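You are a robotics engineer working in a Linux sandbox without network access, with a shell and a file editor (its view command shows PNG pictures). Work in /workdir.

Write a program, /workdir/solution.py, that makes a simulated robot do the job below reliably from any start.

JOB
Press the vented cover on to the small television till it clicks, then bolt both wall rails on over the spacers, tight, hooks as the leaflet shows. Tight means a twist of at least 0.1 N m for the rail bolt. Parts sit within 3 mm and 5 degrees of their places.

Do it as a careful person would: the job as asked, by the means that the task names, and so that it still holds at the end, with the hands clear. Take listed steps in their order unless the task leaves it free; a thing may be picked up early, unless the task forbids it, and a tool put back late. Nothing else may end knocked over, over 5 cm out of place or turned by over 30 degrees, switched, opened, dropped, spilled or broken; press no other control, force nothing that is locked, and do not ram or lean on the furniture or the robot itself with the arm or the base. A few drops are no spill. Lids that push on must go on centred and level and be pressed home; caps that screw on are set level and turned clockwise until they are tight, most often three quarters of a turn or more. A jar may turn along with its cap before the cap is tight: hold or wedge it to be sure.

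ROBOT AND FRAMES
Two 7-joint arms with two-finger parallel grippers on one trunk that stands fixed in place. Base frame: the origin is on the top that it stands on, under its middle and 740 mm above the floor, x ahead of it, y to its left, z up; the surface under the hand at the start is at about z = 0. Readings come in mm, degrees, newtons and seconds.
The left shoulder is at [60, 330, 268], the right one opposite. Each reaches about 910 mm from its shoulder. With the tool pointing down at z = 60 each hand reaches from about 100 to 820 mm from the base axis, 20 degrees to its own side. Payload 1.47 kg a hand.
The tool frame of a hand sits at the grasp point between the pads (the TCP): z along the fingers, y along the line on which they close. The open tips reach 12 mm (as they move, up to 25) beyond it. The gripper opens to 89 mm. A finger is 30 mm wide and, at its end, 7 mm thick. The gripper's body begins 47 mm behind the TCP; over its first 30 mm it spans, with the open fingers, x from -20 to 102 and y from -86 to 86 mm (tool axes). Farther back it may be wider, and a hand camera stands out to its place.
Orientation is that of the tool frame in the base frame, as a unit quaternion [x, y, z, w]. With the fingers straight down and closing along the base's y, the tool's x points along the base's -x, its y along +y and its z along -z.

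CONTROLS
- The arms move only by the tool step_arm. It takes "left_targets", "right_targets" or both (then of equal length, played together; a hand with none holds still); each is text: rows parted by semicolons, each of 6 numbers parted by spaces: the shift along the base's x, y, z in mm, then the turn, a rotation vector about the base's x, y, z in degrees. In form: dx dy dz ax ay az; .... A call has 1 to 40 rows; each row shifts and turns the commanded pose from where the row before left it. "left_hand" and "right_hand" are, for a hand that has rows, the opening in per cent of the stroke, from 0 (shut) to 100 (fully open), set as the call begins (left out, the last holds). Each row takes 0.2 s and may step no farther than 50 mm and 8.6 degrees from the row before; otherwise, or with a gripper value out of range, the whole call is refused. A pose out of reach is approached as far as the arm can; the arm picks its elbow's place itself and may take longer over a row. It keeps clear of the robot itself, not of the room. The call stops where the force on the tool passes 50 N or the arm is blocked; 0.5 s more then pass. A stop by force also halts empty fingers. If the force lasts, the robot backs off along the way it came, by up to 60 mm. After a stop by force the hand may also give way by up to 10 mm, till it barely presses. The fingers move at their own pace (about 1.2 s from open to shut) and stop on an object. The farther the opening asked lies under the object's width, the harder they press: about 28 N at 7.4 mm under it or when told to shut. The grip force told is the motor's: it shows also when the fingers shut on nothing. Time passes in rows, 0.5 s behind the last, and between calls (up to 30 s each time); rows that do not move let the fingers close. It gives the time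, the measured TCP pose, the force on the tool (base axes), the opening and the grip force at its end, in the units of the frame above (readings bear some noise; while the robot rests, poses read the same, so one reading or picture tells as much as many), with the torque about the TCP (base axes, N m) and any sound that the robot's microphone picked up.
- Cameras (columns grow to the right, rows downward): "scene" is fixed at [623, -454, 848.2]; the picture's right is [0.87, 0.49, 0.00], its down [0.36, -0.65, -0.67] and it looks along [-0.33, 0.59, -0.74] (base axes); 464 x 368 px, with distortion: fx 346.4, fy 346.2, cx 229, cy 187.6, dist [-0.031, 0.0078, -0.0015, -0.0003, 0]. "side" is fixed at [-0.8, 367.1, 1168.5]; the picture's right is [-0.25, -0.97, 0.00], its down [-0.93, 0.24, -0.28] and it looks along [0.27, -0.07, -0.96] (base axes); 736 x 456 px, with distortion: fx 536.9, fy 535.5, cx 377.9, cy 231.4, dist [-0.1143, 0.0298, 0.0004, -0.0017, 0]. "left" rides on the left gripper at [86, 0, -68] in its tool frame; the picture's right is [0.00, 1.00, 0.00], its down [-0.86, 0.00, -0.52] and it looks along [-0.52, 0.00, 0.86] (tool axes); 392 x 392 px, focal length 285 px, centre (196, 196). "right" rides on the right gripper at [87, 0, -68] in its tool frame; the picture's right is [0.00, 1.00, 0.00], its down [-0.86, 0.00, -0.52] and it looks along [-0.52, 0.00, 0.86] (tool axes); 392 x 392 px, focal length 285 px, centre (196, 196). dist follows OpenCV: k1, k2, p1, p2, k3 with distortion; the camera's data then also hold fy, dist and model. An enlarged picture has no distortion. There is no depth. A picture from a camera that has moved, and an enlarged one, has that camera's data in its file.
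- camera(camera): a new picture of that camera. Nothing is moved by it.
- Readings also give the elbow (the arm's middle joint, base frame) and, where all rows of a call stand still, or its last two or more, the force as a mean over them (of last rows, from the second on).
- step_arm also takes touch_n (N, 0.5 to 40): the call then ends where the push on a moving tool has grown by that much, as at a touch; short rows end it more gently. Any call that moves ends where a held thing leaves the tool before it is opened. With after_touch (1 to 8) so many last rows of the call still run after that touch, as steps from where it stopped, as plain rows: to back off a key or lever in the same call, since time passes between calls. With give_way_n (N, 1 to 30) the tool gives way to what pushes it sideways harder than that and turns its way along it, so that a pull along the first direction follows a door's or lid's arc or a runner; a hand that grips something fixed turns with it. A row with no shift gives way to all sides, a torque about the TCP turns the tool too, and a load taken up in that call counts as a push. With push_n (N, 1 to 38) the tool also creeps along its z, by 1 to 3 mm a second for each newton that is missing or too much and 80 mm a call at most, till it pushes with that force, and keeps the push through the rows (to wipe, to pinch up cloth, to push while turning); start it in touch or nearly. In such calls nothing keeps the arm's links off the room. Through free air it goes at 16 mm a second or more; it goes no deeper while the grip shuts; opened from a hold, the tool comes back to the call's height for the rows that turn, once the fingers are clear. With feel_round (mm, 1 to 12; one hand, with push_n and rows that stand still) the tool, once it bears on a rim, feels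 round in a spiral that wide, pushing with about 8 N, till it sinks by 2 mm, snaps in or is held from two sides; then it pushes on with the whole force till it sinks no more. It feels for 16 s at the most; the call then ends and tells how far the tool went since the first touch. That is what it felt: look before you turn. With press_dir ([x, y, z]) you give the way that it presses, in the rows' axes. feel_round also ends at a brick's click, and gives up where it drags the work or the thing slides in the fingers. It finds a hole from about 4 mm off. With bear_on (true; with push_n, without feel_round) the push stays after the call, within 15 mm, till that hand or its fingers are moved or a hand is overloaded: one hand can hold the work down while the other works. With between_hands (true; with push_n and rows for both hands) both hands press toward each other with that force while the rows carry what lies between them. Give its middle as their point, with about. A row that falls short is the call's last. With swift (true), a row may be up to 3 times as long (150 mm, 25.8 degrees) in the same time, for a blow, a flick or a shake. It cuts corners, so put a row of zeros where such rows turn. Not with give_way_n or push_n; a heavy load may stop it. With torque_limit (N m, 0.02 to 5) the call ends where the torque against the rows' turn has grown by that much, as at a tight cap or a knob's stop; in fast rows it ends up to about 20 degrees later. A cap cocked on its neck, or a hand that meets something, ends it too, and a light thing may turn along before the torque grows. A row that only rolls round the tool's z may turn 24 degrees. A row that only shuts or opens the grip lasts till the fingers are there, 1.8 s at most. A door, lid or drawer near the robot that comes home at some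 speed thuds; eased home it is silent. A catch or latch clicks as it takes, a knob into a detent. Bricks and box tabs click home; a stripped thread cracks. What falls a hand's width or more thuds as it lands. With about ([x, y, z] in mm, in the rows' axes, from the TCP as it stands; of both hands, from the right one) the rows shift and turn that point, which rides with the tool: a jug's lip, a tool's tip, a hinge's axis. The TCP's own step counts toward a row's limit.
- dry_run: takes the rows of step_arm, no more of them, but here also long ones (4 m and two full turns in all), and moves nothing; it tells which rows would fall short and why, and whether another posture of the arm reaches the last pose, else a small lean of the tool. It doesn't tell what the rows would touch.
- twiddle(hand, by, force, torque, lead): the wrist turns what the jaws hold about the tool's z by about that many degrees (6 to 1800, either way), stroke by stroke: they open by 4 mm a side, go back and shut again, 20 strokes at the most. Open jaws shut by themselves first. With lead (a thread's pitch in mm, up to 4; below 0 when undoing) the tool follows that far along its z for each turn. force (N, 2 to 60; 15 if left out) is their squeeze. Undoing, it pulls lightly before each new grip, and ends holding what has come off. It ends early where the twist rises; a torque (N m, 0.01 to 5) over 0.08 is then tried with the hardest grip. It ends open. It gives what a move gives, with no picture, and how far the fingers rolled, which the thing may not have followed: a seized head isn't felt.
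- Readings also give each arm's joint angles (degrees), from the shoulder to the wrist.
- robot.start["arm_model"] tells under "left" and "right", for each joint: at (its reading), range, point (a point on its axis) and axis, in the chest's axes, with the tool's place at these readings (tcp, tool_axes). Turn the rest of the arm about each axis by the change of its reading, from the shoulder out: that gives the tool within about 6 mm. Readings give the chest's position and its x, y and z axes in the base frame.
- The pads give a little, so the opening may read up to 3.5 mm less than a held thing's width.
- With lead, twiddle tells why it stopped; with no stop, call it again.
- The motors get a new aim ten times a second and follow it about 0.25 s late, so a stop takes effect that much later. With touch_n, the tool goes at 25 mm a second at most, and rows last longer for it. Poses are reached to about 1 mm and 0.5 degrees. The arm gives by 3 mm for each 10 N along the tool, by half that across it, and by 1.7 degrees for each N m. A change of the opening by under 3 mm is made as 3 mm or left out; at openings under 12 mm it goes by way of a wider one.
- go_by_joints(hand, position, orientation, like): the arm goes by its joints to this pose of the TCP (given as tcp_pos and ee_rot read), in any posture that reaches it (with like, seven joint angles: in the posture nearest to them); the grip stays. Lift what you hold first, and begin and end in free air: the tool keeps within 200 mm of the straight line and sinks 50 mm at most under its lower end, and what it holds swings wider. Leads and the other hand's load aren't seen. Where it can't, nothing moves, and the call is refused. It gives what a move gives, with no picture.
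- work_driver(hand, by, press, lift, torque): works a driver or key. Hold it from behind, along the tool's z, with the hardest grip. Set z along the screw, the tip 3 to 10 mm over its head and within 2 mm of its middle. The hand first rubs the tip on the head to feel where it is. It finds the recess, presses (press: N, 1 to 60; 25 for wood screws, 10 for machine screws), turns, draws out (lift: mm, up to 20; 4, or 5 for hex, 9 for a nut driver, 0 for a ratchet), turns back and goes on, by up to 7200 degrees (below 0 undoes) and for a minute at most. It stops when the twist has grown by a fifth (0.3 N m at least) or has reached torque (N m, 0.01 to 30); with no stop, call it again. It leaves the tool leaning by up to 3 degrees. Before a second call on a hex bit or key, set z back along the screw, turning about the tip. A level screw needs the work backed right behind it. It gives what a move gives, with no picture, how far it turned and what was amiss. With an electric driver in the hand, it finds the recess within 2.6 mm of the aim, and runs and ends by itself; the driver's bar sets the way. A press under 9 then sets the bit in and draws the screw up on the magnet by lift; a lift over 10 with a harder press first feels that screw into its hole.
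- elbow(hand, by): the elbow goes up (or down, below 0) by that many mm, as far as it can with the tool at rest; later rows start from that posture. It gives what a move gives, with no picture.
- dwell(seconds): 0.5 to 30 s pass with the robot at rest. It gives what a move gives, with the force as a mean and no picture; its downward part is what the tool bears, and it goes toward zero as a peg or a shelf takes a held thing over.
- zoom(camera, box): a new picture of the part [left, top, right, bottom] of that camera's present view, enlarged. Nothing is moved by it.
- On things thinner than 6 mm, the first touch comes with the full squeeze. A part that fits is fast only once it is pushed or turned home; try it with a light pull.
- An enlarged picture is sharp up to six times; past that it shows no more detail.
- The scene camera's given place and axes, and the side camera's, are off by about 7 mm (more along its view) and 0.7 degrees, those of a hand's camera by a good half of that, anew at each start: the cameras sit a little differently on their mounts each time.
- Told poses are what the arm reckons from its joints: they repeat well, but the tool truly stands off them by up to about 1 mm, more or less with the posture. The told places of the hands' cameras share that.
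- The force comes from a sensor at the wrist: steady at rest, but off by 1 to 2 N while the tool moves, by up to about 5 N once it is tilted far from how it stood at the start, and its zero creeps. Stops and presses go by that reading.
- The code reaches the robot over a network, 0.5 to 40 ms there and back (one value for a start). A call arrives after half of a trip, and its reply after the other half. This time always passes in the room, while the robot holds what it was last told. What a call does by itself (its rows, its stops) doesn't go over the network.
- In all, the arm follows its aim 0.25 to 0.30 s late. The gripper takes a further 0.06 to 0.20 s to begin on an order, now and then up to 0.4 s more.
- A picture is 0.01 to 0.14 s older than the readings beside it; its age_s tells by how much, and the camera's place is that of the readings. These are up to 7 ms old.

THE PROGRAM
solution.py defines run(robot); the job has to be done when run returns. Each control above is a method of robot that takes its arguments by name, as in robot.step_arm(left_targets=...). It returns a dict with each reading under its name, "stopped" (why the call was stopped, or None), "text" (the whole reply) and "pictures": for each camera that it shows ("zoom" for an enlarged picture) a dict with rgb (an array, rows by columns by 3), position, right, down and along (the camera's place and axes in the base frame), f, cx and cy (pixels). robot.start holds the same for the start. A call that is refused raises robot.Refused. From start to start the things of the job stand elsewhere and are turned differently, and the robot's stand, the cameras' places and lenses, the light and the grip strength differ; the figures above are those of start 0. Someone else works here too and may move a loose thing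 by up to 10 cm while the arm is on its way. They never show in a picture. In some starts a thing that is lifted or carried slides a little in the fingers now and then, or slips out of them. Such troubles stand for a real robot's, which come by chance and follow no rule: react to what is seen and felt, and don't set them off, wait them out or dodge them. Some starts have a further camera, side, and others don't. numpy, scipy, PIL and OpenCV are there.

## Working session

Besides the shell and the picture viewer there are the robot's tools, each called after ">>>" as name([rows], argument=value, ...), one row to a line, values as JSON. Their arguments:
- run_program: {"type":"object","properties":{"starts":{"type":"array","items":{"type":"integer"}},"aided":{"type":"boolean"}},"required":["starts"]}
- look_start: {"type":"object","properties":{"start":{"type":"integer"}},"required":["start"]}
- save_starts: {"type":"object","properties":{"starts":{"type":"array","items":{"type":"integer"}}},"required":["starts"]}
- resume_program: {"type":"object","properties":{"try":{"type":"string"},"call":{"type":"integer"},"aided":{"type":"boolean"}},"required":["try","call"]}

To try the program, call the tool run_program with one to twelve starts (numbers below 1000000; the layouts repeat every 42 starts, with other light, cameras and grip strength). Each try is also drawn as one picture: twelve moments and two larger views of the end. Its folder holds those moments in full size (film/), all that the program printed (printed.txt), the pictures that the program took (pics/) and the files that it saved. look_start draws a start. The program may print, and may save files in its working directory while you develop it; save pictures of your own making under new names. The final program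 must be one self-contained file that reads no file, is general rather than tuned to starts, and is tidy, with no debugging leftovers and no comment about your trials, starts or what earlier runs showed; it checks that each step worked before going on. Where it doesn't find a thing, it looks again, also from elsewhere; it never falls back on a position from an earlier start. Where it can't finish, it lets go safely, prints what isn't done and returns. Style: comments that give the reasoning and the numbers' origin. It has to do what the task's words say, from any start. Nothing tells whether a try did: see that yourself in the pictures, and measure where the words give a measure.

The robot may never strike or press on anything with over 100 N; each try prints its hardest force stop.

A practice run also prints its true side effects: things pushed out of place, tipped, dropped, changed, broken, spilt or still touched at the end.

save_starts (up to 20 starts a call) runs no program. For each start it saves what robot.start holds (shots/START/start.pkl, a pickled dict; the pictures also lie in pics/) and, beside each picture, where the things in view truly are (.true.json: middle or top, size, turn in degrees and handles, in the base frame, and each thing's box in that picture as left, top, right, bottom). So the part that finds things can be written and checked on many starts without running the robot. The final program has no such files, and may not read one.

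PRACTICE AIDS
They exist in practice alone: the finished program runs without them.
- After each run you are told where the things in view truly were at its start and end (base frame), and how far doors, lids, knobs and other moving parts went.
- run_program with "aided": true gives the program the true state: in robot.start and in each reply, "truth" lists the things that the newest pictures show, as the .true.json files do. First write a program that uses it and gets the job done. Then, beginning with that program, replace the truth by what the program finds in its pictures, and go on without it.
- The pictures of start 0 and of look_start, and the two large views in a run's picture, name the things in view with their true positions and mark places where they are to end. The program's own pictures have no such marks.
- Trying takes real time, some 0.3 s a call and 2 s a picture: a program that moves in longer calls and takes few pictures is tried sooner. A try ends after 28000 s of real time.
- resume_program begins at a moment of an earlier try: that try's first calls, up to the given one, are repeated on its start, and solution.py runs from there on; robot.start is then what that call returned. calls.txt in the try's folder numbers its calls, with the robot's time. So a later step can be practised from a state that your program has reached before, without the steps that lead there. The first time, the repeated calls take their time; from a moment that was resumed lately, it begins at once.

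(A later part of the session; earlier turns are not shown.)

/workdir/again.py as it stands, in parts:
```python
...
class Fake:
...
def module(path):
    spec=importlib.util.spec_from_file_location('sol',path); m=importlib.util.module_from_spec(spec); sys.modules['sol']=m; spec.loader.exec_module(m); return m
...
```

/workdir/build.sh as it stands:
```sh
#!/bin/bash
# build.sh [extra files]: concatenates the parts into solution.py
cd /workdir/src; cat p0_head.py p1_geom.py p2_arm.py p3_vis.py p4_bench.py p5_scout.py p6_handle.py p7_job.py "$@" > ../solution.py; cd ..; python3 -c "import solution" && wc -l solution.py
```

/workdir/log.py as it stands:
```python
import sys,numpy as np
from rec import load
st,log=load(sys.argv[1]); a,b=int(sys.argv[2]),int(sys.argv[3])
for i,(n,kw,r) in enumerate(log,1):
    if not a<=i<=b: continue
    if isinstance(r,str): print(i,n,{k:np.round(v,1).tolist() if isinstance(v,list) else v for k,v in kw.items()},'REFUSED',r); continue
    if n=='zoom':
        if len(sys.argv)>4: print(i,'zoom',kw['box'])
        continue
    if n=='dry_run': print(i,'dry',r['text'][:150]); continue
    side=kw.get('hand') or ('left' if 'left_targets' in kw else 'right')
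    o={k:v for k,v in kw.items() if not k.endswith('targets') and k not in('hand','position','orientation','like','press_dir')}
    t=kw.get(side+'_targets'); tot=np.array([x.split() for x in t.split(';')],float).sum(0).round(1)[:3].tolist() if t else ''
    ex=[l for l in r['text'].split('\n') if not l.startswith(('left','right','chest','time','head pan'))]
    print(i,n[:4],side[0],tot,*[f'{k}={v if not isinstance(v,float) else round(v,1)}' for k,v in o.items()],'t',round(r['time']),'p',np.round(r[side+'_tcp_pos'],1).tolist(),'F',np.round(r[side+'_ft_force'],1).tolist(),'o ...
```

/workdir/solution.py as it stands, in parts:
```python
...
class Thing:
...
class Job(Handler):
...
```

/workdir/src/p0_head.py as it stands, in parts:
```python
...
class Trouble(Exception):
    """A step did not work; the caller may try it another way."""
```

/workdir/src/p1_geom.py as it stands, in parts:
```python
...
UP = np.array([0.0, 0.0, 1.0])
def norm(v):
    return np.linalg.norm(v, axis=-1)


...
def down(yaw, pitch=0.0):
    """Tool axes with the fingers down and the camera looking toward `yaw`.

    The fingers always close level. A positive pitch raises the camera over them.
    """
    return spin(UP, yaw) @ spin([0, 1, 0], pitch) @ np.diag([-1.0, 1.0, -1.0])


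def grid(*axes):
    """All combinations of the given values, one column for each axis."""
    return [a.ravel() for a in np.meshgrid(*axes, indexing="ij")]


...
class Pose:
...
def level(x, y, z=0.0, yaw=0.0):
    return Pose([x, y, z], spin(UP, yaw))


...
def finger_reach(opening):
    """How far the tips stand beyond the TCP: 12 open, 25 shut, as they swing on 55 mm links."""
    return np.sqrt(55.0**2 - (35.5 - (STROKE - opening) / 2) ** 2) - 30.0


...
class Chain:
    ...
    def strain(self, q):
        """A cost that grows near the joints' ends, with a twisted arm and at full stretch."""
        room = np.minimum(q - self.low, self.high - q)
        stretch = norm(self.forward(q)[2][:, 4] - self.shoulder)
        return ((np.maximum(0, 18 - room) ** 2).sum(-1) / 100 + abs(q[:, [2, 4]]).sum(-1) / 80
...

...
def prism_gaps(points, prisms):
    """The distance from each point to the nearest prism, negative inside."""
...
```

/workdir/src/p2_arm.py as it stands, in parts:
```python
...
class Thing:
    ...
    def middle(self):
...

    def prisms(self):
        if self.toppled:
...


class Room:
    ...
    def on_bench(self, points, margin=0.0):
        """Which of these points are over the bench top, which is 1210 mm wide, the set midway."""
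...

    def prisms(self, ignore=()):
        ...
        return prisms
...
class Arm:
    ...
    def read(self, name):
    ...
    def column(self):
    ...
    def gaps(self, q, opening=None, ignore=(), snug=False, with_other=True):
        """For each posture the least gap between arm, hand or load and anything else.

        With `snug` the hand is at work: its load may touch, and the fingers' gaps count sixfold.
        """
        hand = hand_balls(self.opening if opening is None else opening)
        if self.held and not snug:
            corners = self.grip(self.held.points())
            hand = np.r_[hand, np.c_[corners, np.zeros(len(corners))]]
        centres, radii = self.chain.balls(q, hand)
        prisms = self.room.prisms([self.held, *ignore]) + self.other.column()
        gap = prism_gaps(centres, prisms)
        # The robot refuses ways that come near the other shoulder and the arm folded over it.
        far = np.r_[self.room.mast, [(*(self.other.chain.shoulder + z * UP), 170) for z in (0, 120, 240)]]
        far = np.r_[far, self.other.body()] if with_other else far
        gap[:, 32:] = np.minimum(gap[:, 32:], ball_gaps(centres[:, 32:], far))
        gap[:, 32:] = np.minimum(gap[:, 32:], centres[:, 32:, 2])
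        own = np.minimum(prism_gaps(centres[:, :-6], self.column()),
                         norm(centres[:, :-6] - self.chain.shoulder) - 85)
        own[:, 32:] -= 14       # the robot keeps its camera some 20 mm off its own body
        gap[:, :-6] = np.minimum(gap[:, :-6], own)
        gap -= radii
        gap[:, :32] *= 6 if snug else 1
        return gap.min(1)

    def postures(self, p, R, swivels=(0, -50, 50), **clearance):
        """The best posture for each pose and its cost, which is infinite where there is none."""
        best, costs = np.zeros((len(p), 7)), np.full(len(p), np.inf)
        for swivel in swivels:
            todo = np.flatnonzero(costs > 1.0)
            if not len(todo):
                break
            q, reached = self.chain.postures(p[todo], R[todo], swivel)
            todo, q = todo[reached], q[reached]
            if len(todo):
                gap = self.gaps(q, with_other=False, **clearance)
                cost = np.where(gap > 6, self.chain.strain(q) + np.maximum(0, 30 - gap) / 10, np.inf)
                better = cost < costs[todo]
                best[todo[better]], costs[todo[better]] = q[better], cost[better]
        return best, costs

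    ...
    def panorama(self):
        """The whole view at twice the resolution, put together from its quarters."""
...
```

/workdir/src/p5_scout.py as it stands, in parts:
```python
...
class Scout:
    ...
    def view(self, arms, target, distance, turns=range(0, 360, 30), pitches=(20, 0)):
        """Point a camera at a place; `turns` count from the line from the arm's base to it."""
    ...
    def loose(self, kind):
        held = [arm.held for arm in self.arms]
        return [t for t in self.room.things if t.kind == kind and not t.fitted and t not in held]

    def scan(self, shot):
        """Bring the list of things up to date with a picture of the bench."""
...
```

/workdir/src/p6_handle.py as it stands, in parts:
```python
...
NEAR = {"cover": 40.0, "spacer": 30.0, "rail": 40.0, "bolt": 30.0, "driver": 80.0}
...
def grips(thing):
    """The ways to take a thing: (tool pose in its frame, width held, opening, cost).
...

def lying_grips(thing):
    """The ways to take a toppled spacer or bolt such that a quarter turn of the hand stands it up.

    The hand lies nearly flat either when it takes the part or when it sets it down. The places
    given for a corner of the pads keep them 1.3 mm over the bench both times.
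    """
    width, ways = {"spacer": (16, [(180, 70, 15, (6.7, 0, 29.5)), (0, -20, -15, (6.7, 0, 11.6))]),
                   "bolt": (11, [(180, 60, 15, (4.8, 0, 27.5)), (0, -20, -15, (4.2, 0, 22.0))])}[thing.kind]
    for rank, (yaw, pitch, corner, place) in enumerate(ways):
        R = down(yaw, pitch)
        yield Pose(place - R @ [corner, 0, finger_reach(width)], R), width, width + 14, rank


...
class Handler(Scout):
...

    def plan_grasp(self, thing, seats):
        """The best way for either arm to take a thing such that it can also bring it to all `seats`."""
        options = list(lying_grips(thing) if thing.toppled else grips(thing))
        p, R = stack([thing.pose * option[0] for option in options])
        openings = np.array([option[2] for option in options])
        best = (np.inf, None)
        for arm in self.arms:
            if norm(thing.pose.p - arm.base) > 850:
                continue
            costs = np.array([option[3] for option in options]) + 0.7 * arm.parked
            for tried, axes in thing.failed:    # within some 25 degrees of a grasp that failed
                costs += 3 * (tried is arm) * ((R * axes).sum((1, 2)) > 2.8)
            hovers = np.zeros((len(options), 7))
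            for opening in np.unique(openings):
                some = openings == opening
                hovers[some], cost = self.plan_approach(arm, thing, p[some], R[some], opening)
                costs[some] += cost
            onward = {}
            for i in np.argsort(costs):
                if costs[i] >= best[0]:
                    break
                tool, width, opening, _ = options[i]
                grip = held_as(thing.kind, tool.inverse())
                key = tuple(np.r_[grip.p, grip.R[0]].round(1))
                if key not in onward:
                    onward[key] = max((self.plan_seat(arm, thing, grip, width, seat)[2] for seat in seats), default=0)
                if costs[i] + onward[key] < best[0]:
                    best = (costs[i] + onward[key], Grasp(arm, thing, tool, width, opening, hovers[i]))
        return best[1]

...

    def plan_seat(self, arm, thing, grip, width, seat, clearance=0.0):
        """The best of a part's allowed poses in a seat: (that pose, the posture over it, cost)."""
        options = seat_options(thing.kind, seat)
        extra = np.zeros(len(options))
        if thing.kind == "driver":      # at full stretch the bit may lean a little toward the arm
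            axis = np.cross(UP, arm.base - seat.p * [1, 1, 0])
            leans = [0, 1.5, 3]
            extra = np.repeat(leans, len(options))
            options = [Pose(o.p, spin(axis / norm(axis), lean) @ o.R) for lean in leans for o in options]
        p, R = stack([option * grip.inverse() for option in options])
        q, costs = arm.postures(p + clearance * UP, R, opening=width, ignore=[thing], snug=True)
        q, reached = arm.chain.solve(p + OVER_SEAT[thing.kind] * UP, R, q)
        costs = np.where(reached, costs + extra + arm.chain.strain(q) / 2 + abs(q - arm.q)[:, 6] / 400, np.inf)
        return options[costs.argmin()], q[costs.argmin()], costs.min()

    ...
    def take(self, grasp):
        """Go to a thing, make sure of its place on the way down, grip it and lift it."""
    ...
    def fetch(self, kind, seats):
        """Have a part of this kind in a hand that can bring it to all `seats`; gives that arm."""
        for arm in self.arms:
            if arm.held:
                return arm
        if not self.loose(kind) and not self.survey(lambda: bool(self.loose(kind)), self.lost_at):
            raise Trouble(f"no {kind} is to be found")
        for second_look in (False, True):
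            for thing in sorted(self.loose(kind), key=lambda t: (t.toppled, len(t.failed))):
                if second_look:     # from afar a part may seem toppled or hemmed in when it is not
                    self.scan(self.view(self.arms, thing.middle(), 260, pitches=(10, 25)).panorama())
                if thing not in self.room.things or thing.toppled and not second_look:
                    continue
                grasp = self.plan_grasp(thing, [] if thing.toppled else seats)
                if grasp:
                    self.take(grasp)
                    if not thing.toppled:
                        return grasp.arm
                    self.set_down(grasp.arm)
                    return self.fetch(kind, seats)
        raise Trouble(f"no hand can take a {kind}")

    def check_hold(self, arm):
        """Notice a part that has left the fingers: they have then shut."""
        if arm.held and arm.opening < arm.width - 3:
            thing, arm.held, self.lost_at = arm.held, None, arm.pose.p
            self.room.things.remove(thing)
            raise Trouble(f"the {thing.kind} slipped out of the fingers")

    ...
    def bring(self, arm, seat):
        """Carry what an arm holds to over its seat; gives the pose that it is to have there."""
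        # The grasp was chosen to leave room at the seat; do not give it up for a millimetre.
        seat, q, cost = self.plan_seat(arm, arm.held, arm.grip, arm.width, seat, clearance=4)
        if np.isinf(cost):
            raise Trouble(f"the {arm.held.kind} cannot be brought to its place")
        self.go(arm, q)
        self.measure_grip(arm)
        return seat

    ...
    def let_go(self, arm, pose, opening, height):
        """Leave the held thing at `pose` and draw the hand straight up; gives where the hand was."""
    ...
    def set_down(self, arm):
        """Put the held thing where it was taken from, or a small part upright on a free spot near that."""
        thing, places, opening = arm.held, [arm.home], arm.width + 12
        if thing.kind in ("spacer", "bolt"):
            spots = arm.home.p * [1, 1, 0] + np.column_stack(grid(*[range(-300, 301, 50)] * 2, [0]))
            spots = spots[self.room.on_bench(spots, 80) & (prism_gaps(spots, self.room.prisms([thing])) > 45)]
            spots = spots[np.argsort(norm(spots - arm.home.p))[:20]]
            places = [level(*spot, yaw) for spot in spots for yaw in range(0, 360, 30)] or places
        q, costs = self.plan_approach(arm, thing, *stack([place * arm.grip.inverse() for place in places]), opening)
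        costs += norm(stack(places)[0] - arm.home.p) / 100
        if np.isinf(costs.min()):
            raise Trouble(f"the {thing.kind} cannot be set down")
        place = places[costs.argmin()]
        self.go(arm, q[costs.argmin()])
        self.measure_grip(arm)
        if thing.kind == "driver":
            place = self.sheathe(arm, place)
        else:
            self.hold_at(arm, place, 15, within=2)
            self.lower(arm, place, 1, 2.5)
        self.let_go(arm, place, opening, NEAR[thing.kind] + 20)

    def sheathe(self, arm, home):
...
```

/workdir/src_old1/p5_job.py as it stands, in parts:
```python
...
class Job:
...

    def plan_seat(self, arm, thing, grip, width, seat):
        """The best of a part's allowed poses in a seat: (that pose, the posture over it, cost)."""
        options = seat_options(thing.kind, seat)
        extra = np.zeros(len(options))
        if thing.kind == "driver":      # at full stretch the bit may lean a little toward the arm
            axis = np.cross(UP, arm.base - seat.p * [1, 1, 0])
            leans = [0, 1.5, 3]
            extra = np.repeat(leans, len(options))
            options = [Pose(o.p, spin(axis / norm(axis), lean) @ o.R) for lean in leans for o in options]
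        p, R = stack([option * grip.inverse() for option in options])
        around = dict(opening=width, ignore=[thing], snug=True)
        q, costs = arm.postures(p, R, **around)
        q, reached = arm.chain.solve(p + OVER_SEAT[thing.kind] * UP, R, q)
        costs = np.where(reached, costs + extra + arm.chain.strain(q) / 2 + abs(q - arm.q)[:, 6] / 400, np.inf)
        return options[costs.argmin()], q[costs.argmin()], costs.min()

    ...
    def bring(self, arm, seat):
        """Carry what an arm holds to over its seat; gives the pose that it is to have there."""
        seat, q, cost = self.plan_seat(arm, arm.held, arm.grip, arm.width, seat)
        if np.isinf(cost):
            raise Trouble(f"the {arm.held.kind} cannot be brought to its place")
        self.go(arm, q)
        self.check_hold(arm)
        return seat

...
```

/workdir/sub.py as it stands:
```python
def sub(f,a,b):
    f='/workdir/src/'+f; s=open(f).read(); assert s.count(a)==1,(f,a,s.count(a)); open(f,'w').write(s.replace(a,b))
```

```bash
cd /workdir && sed -n 120,146p runs/025_start134/notes.txt | cut -c1-420 ; sed -n 150,160p runs/025_start134/notes.txt | cut -c1-200; python3 log.py runs/025_start134 344 354 | cut -c1-200
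```

```text
306 in hand bolt 1 [ 0. -0. -0.] -1.3 1.0
306 peek bolt off(tool) [-0.  -0.1 -0.2] tilt 0 0.3 yaw 
309 in hand bolt 1 [ 0. -0. -0.] -1.0 0.95
309 peek bolt off(tool) [-0.3 -0.   0.2] tilt 0 0.3 yaw 
310   slot 0.78 1.0 [-0.7 -0.1]
312 bolt touch 2.2 [0.6 0. ]
315   ring 1.0 2.0
315 mark 1 bolt [0.  0.1]
318 measure bolt 0.75 [-0.1  0.3  0. ]
321 measure bolt 0.66 [-0.1 -0.2  0. ]
328 grip bolt right 10.8 [ 0.2 -0.2  0.4] 0
329 in hand bolt 0 [ 0.3 -0.1  0. ] 0.0 0.73
329 peek bolt off(tool) [-0.3  0.4 -0. ] tilt 1 0.2 yaw 
331 in hand bolt 1 [ 0.   0.1 -0.1] -1.4 0.95
331 peek bolt off(tool) [ 0.6  0.4 -0.1] tilt 1 0.1 yaw 
333 in hand bolt 1 [ 0.   0.  -0.1] -1.2 0.91
333 peek bolt off(tool) [0.6 0.8 0.1] tilt 1 0.3 yaw 
334   slot 1.0 1.0 [ 0.3 -0.3]
340 bolt touch 2.4 [ 0.6 -0.4]
343   ring 0.97 2.18
343 mark 2 bolt [-0.2  0. ]
349 TROUBLE fit_bolt (3,) no hand can take a bolt
349 truth [('l spacer', [300.0, 60.0, 62.0], -172.0, 0), ('l spacer', [401.0, 60.0, 62.0], -60.0, 0), ('l spacer', [401.0, 160.0, 62.0], 70.0, 0), ('l spacer', [300.0, 159.0, 62.0], 73.0, 0), ('all rail', [350.0, 160.0, 82.0], -90.0, 0), ('all rail', [350.0, 60.0, 82.0], -90.0, 0), ('ed cover', [350.0, 110.0, 56.0], -90.0, 0), ('ail bolt', [300.0, 160.0, 67.0], 24.0, 0), ('ail bolt', [400.0, 60.0, 67.0], 173.0, 0), (
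352 measure bolt 1.0 [0.3 0.5 0. ]
355 measure bolt 0.93 [-0.3 -0.4  0. ]
362 grip bolt right 10.8 [-0.1  0.4  0.2] 20
363 in hand bolt 0 [ 0.4 -0.   0. ] 0.0 0.93
368 in hand bolt 1 [ 0.  -0.  -0.2] -0.2 0.89
368 peek bolt off(tool) [0.2 0.2 0.1] tilt 1 0.2 yaw 
369   slot 1.0 1.0 [-0.4 -0. ]
374 bolt touch -0.0 [ 1.1 -0.2]
377   ring 1.0 1.92
377 mark 3 bolt [ 0.2 -0.1]
379 measure driver 1 [1.  0.4 0. ]
382 measure driver 1 [-0.4 -0.3  0. ]
385 grip driver right 42.1 [-0.  -0.3  0.1] 0
386 in hand driver 0 [1. 0. 0.] 0.0 1.0
386 peek driver off(tool) [ 1.1  0.1 -0. ] tilt 1 0.3 yaw 0
344 go_b r  t 415 p [129.7, -147.2, 164.4] F [0.2, 0.2, -0.1] o 13.5
345 step r [0.0, 0.0, 0.0] right_hand=100.0 t 417 p [129.7, -147.2, 164.3] F [0.2, 0.1, -0.1] o 88.8
350 go_b r  t 420 p [140.2, -141.9, 122.4] F [0.3, 0.0, -0.4] o 88.8
353 dry every row is in reach
354 step r [-14.7, -8.2, -47.0] right_hand=27.0 t 422 p [125.6, -150.6, 75.3] F [0.2, 0.2, 0.0] o 23.5
```

```bash
cd /workdir && cp -r src src_bak_0410 && python3 - <<'EOF'
from sub import sub
sub('p2_arm.py','''        gap[:, :-6] = np.minimum(gap[:, :-6], own)
''','''        # Its fingers it keeps 78 mm off the column's axis, which begins 55 mm over the bench.
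        axis = self.base + np.clip(centres[:, :32, 2:], 55, 268) * UP
        own[:, :32] = np.minimum(own[:, :32], norm(centres[:, :32] - axis) - 78)
        gap[:, :-6] = np.minimum(gap[:, :-6], own)
''')
sub('p2_arm.py','''    def postures(self, p, R, swivels=(0, -50, 50), **clearance):
        """The best posture for each pose and its cost, which is infinite where there is none."""''',
'''    def postures(self, p, R, swivels=(0, -50, 50), least_gap=6.0, **clearance):
        """The best posture for each pose and its cost, which is infinite where there is none."""''')
sub('p2_arm.py','np.where(gap > 6, self.chain.strain(q)','np.where(gap > least_gap, self.chain.strain(q)')

sub('p6_handle.py','''def lying_grips(thing):''','''def edge_grips(thing):
    """The ways to take a spacer or bolt from right beside something, with the hand leaning away.

    The part is held near the pads' upper corner, so that little of them sticks out behind it.
    Their lower corner is then 1.5 mm over the bench at least, but too low for the part's seat.
    """
    width, height = {"spacer": (16, 11.5), "bolt": (11, 24.0)}[thing.kind]
    for yaw, pitch in zip(*grid(range(0, 360, 15), [15, -15, 25, -25, 33, -33, 45])):
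        lean = np.radians(abs(pitch))
        inset = min(25, (height - 1.5 - 3 * np.cos(lean)) / np.sin(lean))
        on_pad = [-np.sign(pitch) * (15 - inset), 0, finger_reach(width) - 3]
        R = down(yaw, pitch)
        yield Pose(height * UP - R @ on_pad, R), width, width + 10, abs(pitch) / 25


def lying_grips(thing):''')

sub('p6_handle.py','''    def plan_grasp(self, thing, seats):
        """The best way for either arm to take a thing such that it can also bring it to all `seats`."""
        options = list(lying_grips(thing) if thing.toppled else grips(thing))
''','''    def plan_grasp(self, thing, options, seats=()):
        """The best of these ways to take a thing, by an arm that can also bring it to all `seats`."""
''')
sub('p6_handle.py','''    def plan_seat(self, arm, thing, grip, width, seat, clearance=0.0):
        """The best of a part's allowed poses in a seat: (that pose, the posture over it, cost)."""''',
'''    def plan_seat(self, arm, thing, grip, width, seat):
        """The best of a part's allowed poses in a seat: (that pose, the posture over it, cost)."""''')
sub('p6_handle.py','''        q, costs = arm.postures(p + clearance * UP, R, opening=width, ignore=[thing], snug=True)
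''','''        # A grasp is chosen to leave room at the seat, but once made is not given up for a millimetre.
        clearance, least_gap = (4, 0) if arm.held else (0, 6)
        q, costs = arm.postures(p + clearance * UP, R, least_gap=least_gap, opening=width, ignore=[thing], snug=True)
''')
sub('p6_handle.py','''        # The grasp was chosen to leave room at the seat; do not give it up for a millimetre.
        seat, q, cost = self.plan_seat(arm, arm.held, arm.grip, arm.width, seat, clearance=4)
        if np.isinf(cost):
            raise Trouble(f"the {arm.held.kind} cannot be brought to its place")
''','''        seat, q, cost = self.plan_seat(arm, arm.held, arm.grip, arm.width, seat)
        if np.isinf(cost):
            self.set_down(arm)
            raise Trouble("the part sat in the fingers so that it could not be brought to its place")
''')
s=open('src/p6_handle.py').read()
a=s.index('        for second_look in (False, True):'); b=s.index('    def check_hold')
s=s[:a]+'''        small = kind in ("spacer", "bolt")
        for second_look in (False, True):
            for thing in self.loose(kind) if second_look else ():
                with suppress(Trouble):     # from afar a part may seem toppled or hemmed in when it is not
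                    self.scan(self.view(self.arms, thing.middle(), 260, pitches=(10, 25)).panorama())
            for thing in self.loose(kind):
                if not (thing.toppled or small and len(thing.failed) > 1):
                    if grasp := self.plan_grasp(thing, list(grips(thing)), seats):
                        self.take(grasp)
                        return grasp.arm
        for thing in self.loose(kind) if small else ():
            options = lying_grips(thing) if thing.toppled else (*edge_grips(thing), *grips(thing))
            if grasp := self.plan_grasp(thing, list(options)):
                self.take(grasp)
                self.set_down(grasp.arm)
                raise Trouble(f"a {kind} had first to be stood on a free spot")
        raise Trouble(f"no hand can take a {kind}")

'''+s[b:]
open('src/p6_handle.py','w').write(s)
sub('p6_handle.py','''            spots = spots[self.room.on_bench(spots, 80) & (prism_gaps(spots, self.room.prisms([thing])) > 45)]
''','''            spots = spots[self.room.on_bench(spots, 80) & (prism_gaps(spots, self.room.prisms([thing])) > 45)]
            spots = spots[(spots[:, 0] > 100) & (prism_gaps(spots, arm.column() + arm.other.column()) > 100)]
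''')
sub('p6_handle.py','''        self.let_go(arm, place, opening, NEAR[thing.kind] + 20)
''','''        thing.failed.clear()
        self.let_go(arm, level(*place.p) if small else place, opening, NEAR[thing.kind] + 20)
''')
sub('p6_handle.py','''        if thing.kind in ("spacer", "bolt"):
            spots =''','''        if small := thing.kind in ("spacer", "bolt"):
            spots =''')
sub('p5_scout.py','''        held = [arm.held for arm in self.arms]
        return [t for t in self.room.things if t.kind == kind and not t.fitted and t not in held]
''','''        """The things of a kind that are on the bench, those that gave the least trouble first."""
        held = [arm.held for arm in self.arms]
        things = [t for t in self.room.things if t.kind == kind and not t.fitted and t not in held]
        return sorted(things, key=lambda thing: len(thing.failed))
''')
EOF
./build.sh dev.py; grep -n "TROUBLE" runs/025_start126/notes.txt runs/025_start132/notes.txt | cut -c1-150
```

```text
1897 solution.py
runs/025_start126/notes.txt:64:207 TROUBLE fit_spacer (3,) the hand has no room at the spacer
runs/025_start126/notes.txt:67:213 TROUBLE fit_spacer (3,) the hand has no room at the spacer
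runs/025_start126/notes.txt:70:220 TROUBLE fit_spacer (3,) the hand has no room at the spacer
runs/025_start126/notes.txt:73:227 TROUBLE fit_spacer (3,) the hand has no room at the spacer
runs/025_start126/notes.txt:76:233 TROUBLE fit_spacer (3,) the hand has no room at the spacer
runs/025_start126/notes.txt:79:240 TROUBLE fit_spacer (3,) the hand has no room at the spacer
runs/025_start126/notes.txt:82:247 TROUBLE fit_spacer (3,) the hand has no room at the spacer
runs/025_start126/notes.txt:85:253 TROUBLE fit_spacer (3,) the hand has no room at the spacer
runs/025_start132/notes.txt:9:74 TROUBLE fit_cover () the cover slipped out of the fingers
runs/025_start132/notes.txt:66:198 TROUBLE fit_spacer (3,) the hand has no room at the spacer
runs/025_start132/notes.txt:69:204 TROUBLE fit_spacer (3,) the hand has no room at the spacer
runs/025_start132/notes.txt:72:210 TROUBLE fit_spacer (3,) the hand has no room at the spacer
runs/025_start132/notes.txt:75:216 TROUBLE fit_spacer (3,) the hand has no room at the spacer
runs/025_start132/notes.txt:78:222 TROUBLE fit_spacer (3,) the hand has no room at the spacer
runs/025_start132/notes.txt:81:228 TROUBLE fit_spacer (3,) the hand has no room at the spacer
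runs/025_start132/notes.txt:84:234 TROUBLE fit_spacer (3,) the hand has no room at the spacer
runs/025_start132/notes.txt:87:240 TROUBLE fit_spacer (3,) the hand has no room at the spacer
```

```bash
cd /workdir && cat > /tmp/t_edge.py <<'EOF'
import sys,time; sys.path.insert(0,'/workdir')
import numpy as np, pickle
from again import *
m=module('solution.py'); m.note=lambda *a:None
def mk(d,tv):
    f=Fake(d,0); job=m.Job(f); job.room.tv=m.level(*tv); job.room.surveyed=True
    return job
job=mk('runs/025_start126',(350,100,0,0))
def test(kind,x,y):
    t=m.Thing(kind,m.level(x,y)); job.room.things[:]=[t]
    t0=time.time()
    seat=job.seat(kind,3)
    g=job.plan_grasp(t,list(m.grips(t)),[seat]); how='direct'
    if not g: g=job.plan_grasp(t,[*m.edge_grips(t),*m.grips(t)]); how='edge'
    if not g: return '  --  '
    pitch=np.degrees(np.arcsin(g.tool.R[2,0]))
    return f'{how[0]}{g.arm.side[0]}{pitch:+4.0f}'
for kind in ('spacer','bolt'):
  for name,c,angs in (('left col',(60,330),(-90,-45,0,45,90)),('mast',(0,0),(-70,-35,0,35,70))):
    print(kind,name)
    for r in (70,75,80,85,92,100,115):
        print(r,' '.join(test(kind,c[0]+r*np.cos(np.radians(a)),c[1]+r*np.sin(np.radians(a))) for a in angs),flush=True)
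EOF
time python3 /tmp/t_edge.py
```

```text
spacer left col
70   --     --     --     --     --  
75   --     --     --     --     --  
80 el -25   --     --   el -25 el -25
85 el -33 el -25 el -25 el -33 el -33
92 dl -30 el -33 el -33 dl -30 dl -30
100 dl -30 dl -30 dl -30 dl -30 dl -30
115 dl -30 dl -30 dl -30 dl -30 dl -30
spacer mast
70 er -15 el -15 er -15 er -15 el -15
75 er -15 el -15 er -15 er -15 el -15
80 dr -10 dr -10 dr -10 dr -10 dl -10
85 dr -10 dl -10 dr -10 dr -10 dl -10
92 dr -10 dr -10 dr -10 dl -10 dr +30
100 dr  +0 dr  +0 dl  +0 dl  +0 dl  +0
115 dr  +0 dr  +0 dl  +0 dl  +0 dl  +0
bolt left col
70   --     --     --     --     --  
75   --     --     --     --     --  
80 el -33 el -25 el -25 el -33 el -33
85 el -33 el -33 el -33 el -33 el -33
92 el -33 el -33 el -33 el -33 el -33
100 dl -30 dl -40 dl -30 dl -30 dl -30
115 dl -30 dl -30 dl -30 dl -30 dl -30
bolt mast
70 er -15 el -15 er -15 er -15 el -15
75 el -25 el -15 dr +40 er -15 er -25
80 dr -10 dl -10 dr -10 dr -10 dl -10
85 dr -10 dr -10 dr -10 dr -10 dr +30
92 dr  +0 dr  +0 dr -10 dl  +0 dl  +0
100 dr  +0 dr  +0 dr  +0 dl  +0 dl  +0
115 dr  +0 dr  +0 dr  +0 dl  +0 dl  +0
real	1m27.610s
user	1m18.658s
sys	0m2.118s
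```

>>> run_program(starts=[126,132,133,149,137,165,155,140], aided=true)

```text
start 126: the program ran to its end; ended at 684 s after 516 calls; force stops 0; side effects: none; picture: runs/028_start126/film.png
truly, at the start (base frame, mm): rail spacer middle [448.0, 501.0, 7.0], turned 147.0 degrees; rail spacer middle [109.0, 399.0, 7.0], turned 117.0 degrees; rail spacer middle [419.0, 715.0, 7.0], turned -97.0 degrees; rail spacer middle [370.0, 727.0, 7.0], turned -1.0 degrees; short wall rail middle [330.0, -80.0, 13.0], turned -88.0 degrees; short wall rail middle [283.0, -153.0, 13.0], turned -102.0 degrees; vented cover middle [309.0, 559.0, 19.0], turned 99.0 degrees; rail bolt middle [227.0, -310.0, 13.0], turned 180.0 degrees; rail bolt middle [169.0, 4.0, 13.0], turned 62.0 degrees; rail bolt middle [477.0, -190.0, 13.0], turned 119.0 degrees; rail bolt middle [152.0, -133.0, 13.0], turned 131.0 degrees; electric cross screwdriver middle [620.0, -105.0, 159.0], turned -119.0 degrees; way bar (green end pushed in: it drives in; red: o middle [616.0, -103.0, 108.0], slid to 5.0 (shut -5.0, open 5.0); leaflet middle [631.0, 210.0, 133.0], turned -90.0 degrees; tool block middle [621.0, -105.0, 35.0], turned -119.0 degrees; small television middle [357.0, 210.0, 33.0], turned -90.0 degrees
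truly, at the end (base frame, mm): rail spacer middle [301.0, 260.0, 62.0], turned 79.0 degrees; rail spacer middle [400.0, 260.0, 62.0], turned 87.0 degrees; rail spacer middle [300.0, 161.0, 62.0], turned -165.0 degrees; rail spacer middle [400.0, 160.0, 62.0], turned -75.0 degrees; short wall rail middle [350.0, 260.0, 82.0], turned -90.0 degrees; short wall rail middle [351.0, 161.0, 82.0], turned -91.0 degrees; vented cover middle [350.0, 210.0, 56.0], turned -90.0 degrees; rail bolt middle [400.0, 160.0, 62.0], turned 105.0 degrees; rail bolt middle [400.0, 260.0, 62.0], turned -93.0 degrees; rail bolt middle [300.0, 160.0, 62.0], turned 38.0 degrees; rail bolt middle [300.0, 260.0, 62.0], turned -3.0 degrees
truly, parts that move: way bar (green end pushed in: it drives in; red: o slides from -5 (shut) to 5 (open) mm: 5 at the start, 5 to 5 on the way, 5 at the end; electric cross screwdriver shaft turns from 0 (shut) to 360 (open) degrees: 0 at the start, -7750.8 to 0 on the way, -7750.8 at the end
225 TROUBLE fit_spacer (3,) a spacer had first to be stood on a free spot
Done: the cover is on and both rails are bolted tight.
calls 475 cpu 61

start 132: the program ran to its end; ended at 626 s after 477 calls; force stops 0; side effects: none; picture: runs/028_start132/film.png
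truly, at the start (base frame, mm): rail spacer middle [342.0, 402.0, 7.0], turned -116.0 degrees; rail spacer middle [433.0, 428.0, 7.0], turned 116.0 degrees; rail spacer middle [196.0, 388.0, 7.0], turned 175.0 degrees; rail spacer middle [127.0, 269.0, 7.0], turned -129.0 degrees; short wall rail middle [302.0, -189.0, 13.0], turned -92.0 degrees; short wall rail middle [432.0, -412.0, 13.0], turned -71.0 degrees; vented cover middle [274.0, 550.0, 19.0], turned -62.0 degrees; rail bolt middle [209.0, -399.0, 13.0], turned 138.0 degrees; rail bolt middle [364.0, -243.0, 13.0], turned -122.0 degrees; rail bolt middle [397.0, -285.0, 13.0], turned -10.0 degrees; rail bolt middle [129.0, -49.0, 13.0], turned -146.0 degrees; electric cross screwdriver middle [538.0, -242.0, 159.0], turned -65.0 degrees; leaflet middle [631.0, 110.0, 133.0], turned -90.0 degrees; way bar (green end pushed in: it drives in; red: o middle [534.0, -244.0, 108.0], slid to 5.0 (shut -5.0, open 5.0); small television middle [357.0, 110.0, 33.0], turned -90.0 degrees; tool block middle [539.0, -242.0, 35.0], turned -65.0 degrees
truly, at the end (base frame, mm): rail spacer middle [401.0, 60.0, 62.0], turned 169.0 degrees; rail spacer middle [300.0, 61.0, 62.0], turned 86.0 degrees; rail spacer middle [400.0, 161.0, 62.0], turned -82.0 degrees; short wall rail middle [351.0, 60.0, 82.0], turned -90.0 degrees; short wall rail middle [351.0, 161.0, 82.0], turned -90.0 degrees; vented cover middle [350.0, 111.0, 56.0], turned -90.0 degrees; rail bolt middle [400.0, 161.0, 62.0], turned 29.0 degrees
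truly, parts that move: way bar (green end pushed in: it drives in; red: o slides from -5 (shut) to 5 (open) mm: 5 at the start, 5 to 5 on the way, 5 at the end; electric cross screwdriver shaft turns from 0 (shut) to 360 (open) degrees: 0 at the start, -10977.1 to 0 on the way, -10977.1 at the end
148 TROUBLE fit_spacer (2,) the spacer has been moved
192 TROUBLE fit_spacer (3,) a spacer had first to be stood on a free spot
408 TROUBLE tighten (2,) the bolt was not driven home
Done: the cover is on and both rails are bolted tight.
calls 433 cpu 52

start 133: the program ran to its end; ended at 604 s after 487 calls; force stops 0; side effects: none; picture: runs/028_start133/film.png
truly, at the start (base frame, mm): rail spacer middle [308.0, 701.0, 7.0], turned -52.0 degrees; rail spacer middle [390.0, 476.0, 7.0], turned -38.0 degrees; rail spacer middle [400.0, 595.0, 7.0], turned -77.0 degrees; rail spacer middle [458.0, 568.0, 7.0], turned -77.0 degrees; short wall rail middle [306.0, -89.0, 13.0], turned -91.0 degrees; short wall rail middle [332.0, -154.0, 13.0], turned 98.0 degrees; vented cover middle [177.0, 546.0, 19.0], turned 83.0 degrees; rail bolt middle [527.0, -238.0, 13.0], turned -45.0 degrees; rail bolt middle [162.0, -106.0, 13.0], turned -130.0 degrees; rail bolt middle [322.0, -304.0, 13.0], turned -133.0 degrees; electric cross screwdriver middle [522.0, -132.0, 159.0], turned -60.0 degrees; way bar (green end pushed in: it drives in; red: o middle [518.0, -134.0, 108.0], slid to 5.0 (shut -5.0, open 5.0); small television middle [357.0, 210.0, 33.0], turned -90.0 degrees; electric cross screwdriver shaft middle [523.0, -131.0, 55.0], turned to 0.0 degrees (shut 0.0, open 360.0); tool block middle [523.0, -131.0, 35.0], turned -60.0 degrees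; leaflet middle [631.0, 210.0, 133.0], turned -90.0 degrees
truly, at the end (base frame, mm): rail spacer middle [401.0, 260.0, 62.0], turned -53.0 degrees; rail spacer middle [300.0, 160.0, 62.0], turned 162.0 degrees; short wall rail middle [351.0, 260.0, 82.0], turned -91.0 degrees; short wall rail middle [351.0, 159.0, 82.0], turned -90.0 degrees; vented cover middle [350.0, 210.0, 56.0], turned -90.0 degrees; rail bolt middle [300.0, 160.0, 62.0], turned -42.0 degrees; rail bolt middle [301.0, 260.0, 62.0], turned 75.0 degrees; rail bolt middle [400.0, 160.0, 62.0], turned 151.0 degrees
truly, parts that move: way bar (green end pushed in: it drives in; red: o slides from -5 (shut) to 5 (open) mm: 5 at the start, 5 to 5 on the way, 5 at the end; electric cross screwdriver shaft turns from 0 (shut) to 360 (open) degrees: 0 at the start, -7666.3 to 0 on the way, -7666.3 at the end
94 TROUBLE fit_spacer (0,) the spacer has been moved
361 TROUBLE fit_bolt (3,) a bolt had first to be stood on a free spot
Done: the cover is on and both rails are bolted tight.
calls 445 cpu 48

start 149: the program ran to its end; ended at 191 s after 168 calls; force stops 0; side effects: none; picture: runs/028_start149/film.png
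truly, at the start (base frame, mm): rail spacer middle [365.0, 583.0, 7.0], turned -2.0 degrees; rail spacer middle [355.0, 499.0, 7.0], turned -40.0 degrees; rail spacer middle [304.0, 489.0, 7.0], turned 1.0 degrees; rail spacer middle [134.0, 268.0, 7.0], turned -28.0 degrees; short wall rail middle [421.0, -252.0, 13.0], turned -3.0 degrees; short wall rail middle [265.0, -293.0, 13.0], turned 73.0 degrees; vented cover middle [106.0, 578.0, 19.0], turned 105.0 degrees; rail bolt middle [173.0, -73.0, 13.0], turned -107.0 degrees; rail bolt middle [58.0, -49.0, 13.0], turned 14.0 degrees; rail bolt middle [122.0, -146.0, 13.0], turned 55.0 degrees; rail bolt middle [440.0, -118.0, 13.0], turned 6.0 degrees; electric cross screwdriver middle [531.0, -126.0, 159.0], turned -121.0 degrees; way bar (green end pushed in: it drives in; red: o middle [527.0, -123.0, 108.0], slid to 5.0 (shut -5.0, open 5.0); electric cross screwdriver shaft middle [531.0, -126.0, 55.0], turned to 0.0 degrees (shut 0.0, open 360.0); tool block middle [532.0, -126.0, 35.0], turned -121.0 degrees; leaflet middle [631.0, 210.0, 133.0], turned -90.0 degrees
truly, at the end (base frame, mm): rail spacer middle [300.0, 160.0, 62.0], turned -121.0 degrees; rail spacer middle [400.0, 160.0, 62.0], turned -100.0 degrees; rail spacer middle [300.0, 260.0, 62.0], turned -19.0 degrees; rail spacer middle [134.0, 268.0, 7.0], turned -28.0 degrees; short wall rail middle [421.0, -252.0, 13.0], turned -3.0 degrees; short wall rail middle [265.0, -293.0, 13.0], turned 73.0 degrees; vented cover middle [350.0, 210.0, 56.0], turned -90.0 degrees; rail bolt middle [173.0, -73.0, 13.0], turned -107.0 degrees; rail bolt middle [58.0, -49.0, 13.0], turned 14.0 degrees; rail bolt middle [122.0, -146.0, 13.0],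 turned 55.0 degrees; rail bolt middle [440.0, -118.0, 13.0], turned 6.0 degrees
truly, parts that move: way bar (green end pushed in: it drives in; red: o slides from -5 (shut) to 5 (open) mm: 5 at the start, 5 to 5 on the way, 5 at the end; electric cross screwdriver shaft turns from 0 (shut) to 360 (open) degrees: 0 at the start, 0 to 0 on the way, 0 at the end
145 TROUBLE fit_spacer (3,) no hand can take a spacer
147 TROUBLE fit_spacer (3,) no hand can take a spacer
147 TROUBLE fit_spacer (3,) no hand can take a spacer
147 TROUBLE fit_spacer (3,) no hand can take a spacer
147 TROUBLE fit_spacer (3,) no hand can take a spacer
147 TROUBLE fit_spacer (3,) no hand can take a spacer
147 TROUBLE fit_spacer (3,) no hand can take a spacer
147 TROUBLE fit_spacer (3,) no hand can take a spacer
Stopped, as no hand can take a spacer. Not done: set spacer 4, lay the left rail, lay the right rail, put in bolt 1, put in bolt 2, put in bolt 3, put in bolt 4, tighten bolt 1, tighten bolt 2, tighten bolt 3, tighten bolt 4, put the driver back
calls 149 cpu 27

start 137: the program ran to its end; ended at 691 s after 525 calls; force stops 0; side effects: none; picture: runs/028_start137/film.png
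truly, at the start (base frame, mm): rail spacer middle [274.0, 758.0, 7.0], turned -166.0 degrees; rail spacer middle [331.0, 729.0, 7.0], turned -108.0 degrees; rail spacer middle [398.0, 535.0, 7.0], turned -139.0 degrees; rail spacer middle [557.0, 754.0, 7.0], turned -162.0 degrees; short wall rail middle [377.0, -101.0, 13.0], turned -96.0 degrees; short wall rail middle [101.0, -98.0, 13.0], turned 1.0 degrees; vented cover middle [249.0, 555.0, 19.0], turned 177.0 degrees; rail bolt middle [103.0, -242.0, 13.0], turned 63.0 degrees; rail bolt middle [163.0, -250.0, 13.0], turned -150.0 degrees; rail bolt middle [492.0, -345.0, 13.0], turned -51.0 degrees; rail bolt middle [294.0, -157.0, 13.0], turned 68.0 degrees; electric cross screwdriver middle [581.0, -122.0, 159.0], turned -95.0 degrees; way bar (green end pushed in: it drives in; red: o middle [576.0, -121.0, 108.0], slid to 5.0 (shut -5.0, open 5.0); electric cross screwdriver shaft middle [582.0, -122.0, 55.0], turned to 0.0 degrees (shut 0.0, open 360.0); leaflet middle [628.0, 192.0, 133.0], turned -91.0 degrees; tool block middle [582.0, -122.0, 35.0], turned -95.0 degrees
truly, at the end (base frame, mm): rail spacer middle [298.0, 263.0, 62.0], turned 150.0 degrees; rail spacer middle [396.0, 160.0, 62.0], turned 162.0 degrees; rail spacer middle [397.0, 260.0, 62.0], turned -154.0 degrees; rail spacer middle [296.0, 163.0, 62.0], turned 122.0 degrees; short wall rail middle [348.0, 261.0, 82.0], turned -91.0 degrees; short wall rail middle [346.0, 161.0, 82.0], turned -92.0 degrees; vented cover middle [347.0, 212.0, 56.0], turned -91.0 degrees; rail bolt middle [398.0, 261.0, 62.0], turned 125.0 degrees; rail bolt middle [295.0, 163.0, 62.0], turned 150.0 degrees
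truly, parts that move: way bar (green end pushed in: it drives in; red: o slides from -5 (shut) to 5 (open) mm: 5 at the start, 5 to 5 on the way, 5 at the end; electric cross screwdriver shaft turns from 0 (shut) to 360 (open) degrees: 0 at the start, -7741.9 to 0 on the way, -7741.9 at the end
385 TROUBLE fit_bolt (3,) the hand has no room at the bolt
405 TROUBLE fit_bolt (3,) a bolt had first to be stood on a free spot
Done: the cover is on and both rails are bolted tight.
calls 483 cpu 56

start 165: the program ran to its end; ended at 598 s after 445 calls; force stops 0; side effects: none; picture: runs/028_start165/film.png
truly, at the start (base frame, mm): rail spacer middle [405.0, 725.0, 7.0], turned -130.0 degrees; rail spacer middle [134.0, 396.0, 7.0], turned -93.0 degrees; rail spacer middle [540.0, 466.0, 7.0], turned -124.0 degrees; rail spacer middle [427.0, 600.0, 7.0], turned -164.0 degrees; short wall rail middle [310.0, -74.0, 13.0], turned -87.0 degrees; short wall rail middle [79.0, -186.0, 13.0], turned -43.0 degrees; vented cover middle [198.0, 593.0, 19.0], turned 19.0 degrees; rail bolt middle [386.0, -253.0, 13.0], turned 54.0 degrees; rail bolt middle [467.0, -173.0, 13.0], turned 40.0 degrees; rail bolt middle [239.0, -311.0, 13.0], turned 73.0 degrees; rail bolt middle [322.0, -160.0, 13.0], turned 177.0 degrees; electric cross screwdriver middle [554.0, -115.0, 159.0], turned -93.0 degrees; coin middle [120.0, 1002.0, 209.0], turned -90.0 degrees; way bar (green end pushed in: it drives in; red: o middle [549.0, -115.0, 108.0], slid to 5.0 (shut -5.0, open 5.0); coin middle [170.0, 992.0, 209.0], turned -90.0 degrees; job card middle [-20.0, 1032.0, 208.0], turned 0.0 degrees
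truly, at the end (base frame, mm): rail spacer middle [400.0, 160.0, 62.0], turned 80.0 degrees; rail spacer middle [299.0, 160.0, 62.0], turned -168.0 degrees; rail spacer middle [398.0, 260.0, 62.0], turned -139.0 degrees; rail spacer middle [299.0, 260.0, 62.0], turned 91.0 degrees; short wall rail middle [348.0, 260.0, 82.0], turned -90.0 degrees; short wall rail middle [350.0, 160.0, 82.0], turned -90.0 degrees; vented cover middle [349.0, 210.0, 56.0], turned -90.0 degrees; rail bolt middle [299.0, 160.0, 62.0], turned -23.0 degrees
truly, parts that move: way bar (green end pushed in: it drives in; red: o slides from -5 (shut) to 5 (open) mm: 5 at the start, 5 to 5 on the way, 5 at the end; electric cross screwdriver shaft turns from 0 (shut) to 360 (open) degrees: 0 at the start, -7883.2 to 0 on the way, -7883.2 at the end
Done: the cover is on and both rails are bolted tight.
calls 408 cpu 46

start 155: the program ran to its end; ended at 598 s after 464 calls; force stops 0; side effects: none; picture: runs/028_start155/film.png
truly, at the start (base frame, mm): rail spacer middle [295.0, 497.0, 7.0], turned 128.0 degrees; rail spacer middle [479.0, 673.0, 7.0], turned 31.0 degrees; rail spacer middle [249.0, 439.0, 7.0], turned -10.0 degrees; rail spacer middle [265.0, 543.0, 7.0], turned -80.0 degrees; short wall rail middle [180.0, -118.0, 13.0], turned -99.0 degrees; short wall rail middle [262.0, -192.0, 13.0], turned 91.0 degrees; vented cover middle [106.0, 528.0, 19.0], turned -175.0 degrees; rail bolt middle [100.0, 57.0, 13.0], turned -102.0 degrees; coin middle [120.0, 942.0, 209.0], turned -90.0 degrees; coin middle [70.0, 952.0, 209.0], turned -90.0 degrees; electric cross screwdriver middle [494.0, -151.0, 159.0], turned -91.0 degrees; job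 card middle [-70.0, 982.0, 208.0], turned 0.0 degrees; small television middle [307.0, 160.0, 33.0], turned -90.0 degrees; leaflet middle [581.0, 160.0, 133.0], turned -90.0 degrees; way bar (green end pushed in: it drives in; red: o middle [489.0, -151.0, 108.0], slid to 5.0 (shut -5.0, open 5.0); electric cross screwdriver shaft middle [495.0, -151.0, 55.0], turned to 0.0 degrees (shut 0.0, open 360.0)
truly, at the end (base frame, mm): rail spacer middle [251.0, 209.0, 62.0], turned 68.0 degrees; rail spacer middle [249.0, 109.0, 62.0], turned 5.0 degrees; short wall rail middle [301.0, 209.0, 82.0], turned -90.0 degrees; short wall rail middle [301.0, 108.0, 82.0], turned -90.0 degrees; vented cover middle [300.0, 159.0, 56.0], turned -90.0 degrees; coin middle [120.0, 942.0, 209.0], turned -90.0 degrees
truly, parts that move: way bar (green end pushed in: it drives in; red: o slides from -5 (shut) to 5 (open) mm: 5 at the start, 5 to 5 on the way, 5 at the end; electric cross screwdriver shaft turns from 0 (shut) to 360 (open) degrees: 0 at the start, -7673.1 to 0 on the way, -7673.1 at the end
308 TROUBLE fit_bolt (2,) the hand has no room at the bolt
Done: the cover is on and both rails are bolted tight.
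calls 426 cpu 42

start 140: the program ran to its end; ended at 622 s after 454 calls; force stops 0; side effects: none; picture: runs/028_start140/film.png
truly, at the start (base frame, mm): rail spacer middle [431.0, 581.0, 7.0], turned -37.0 degrees; rail spacer middle [424.0, 435.0, 7.0], turned 98.0 degrees; rail spacer middle [456.0, 673.0, 7.0], turned 22.0 degrees; rail spacer middle [60.0, 224.0, 7.0], turned -85.0 degrees; short wall rail middle [310.0, -187.0, 13.0], turned -91.0 degrees; short wall rail middle [385.0, -360.0, 13.0], turned 106.0 degrees; vented cover middle [210.0, 524.0, 19.0], turned -107.0 degrees; rail bolt middle [109.0, -125.0, 13.0], turned 136.0 degrees; rail bolt middle [281.0, -250.0, 13.0], turned -112.0 degrees; rail bolt middle [158.0, -265.0, 13.0], turned 170.0 degrees; rail bolt middle [187.0, -270.0, 13.0], turned -61.0 degrees; leaflet middle [581.0, 110.0, 133.0], turned -90.0 degrees; small television middle [307.0, 110.0, 33.0], turned -90.0 degrees; electric cross screwdriver middle [468.0, -214.0, 159.0], turned -85.0 degrees; cross screwdriver middle [538.0, 463.0, 15.0], turned -100.0 degrees; tool block middle [469.0, -214.0, 35.0], turned -85.0 degrees
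truly, at the end (base frame, mm): rail spacer middle [351.0, 60.0, 62.0], turned -158.0 degrees; rail spacer middle [250.0, 160.0, 62.0], turned 38.0 degrees; rail spacer middle [250.0, 61.0, 62.0], turned -83.0 degrees; rail spacer middle [349.0, 160.0, 62.0], turned -23.0 degrees; short wall rail middle [300.0, 161.0, 82.0], turned -90.0 degrees; short wall rail middle [300.0, 60.0, 82.0], turned -90.0 degrees; vented cover middle [300.0, 111.0, 56.0], turned -90.0 degrees; rail bolt middle [350.0, 161.0, 62.0], turned 135.0 degrees; rail bolt middle [250.0, 61.0, 62.0], turned -171.0 degrees; rail bolt middle [250.0, 161.0, 62.0], turned 111.0 degrees; rail bolt middle [350.0, 61.0, 62.0], turned -106.0 degrees; coin middle [120.0, 892.0, 209.0], turned -90.0 degrees; coin middle [70.0, 902.0, 209.0], turned -90.0 degrees
truly, parts that move: way bar (green end pushed in: it drives in; red: o slides from -5 (shut) to 5 (open) mm: 5 at the start, 5 to 5 on the way, 5 at the end; electric cross screwdriver shaft turns from 0 (shut) to 360 (open) degrees: 0 at the start, -8789.2 to 0 on the way, -8789.2 at the end
Done: the cover is on and both rails are bolted tight.
calls 417 cpu 40
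```

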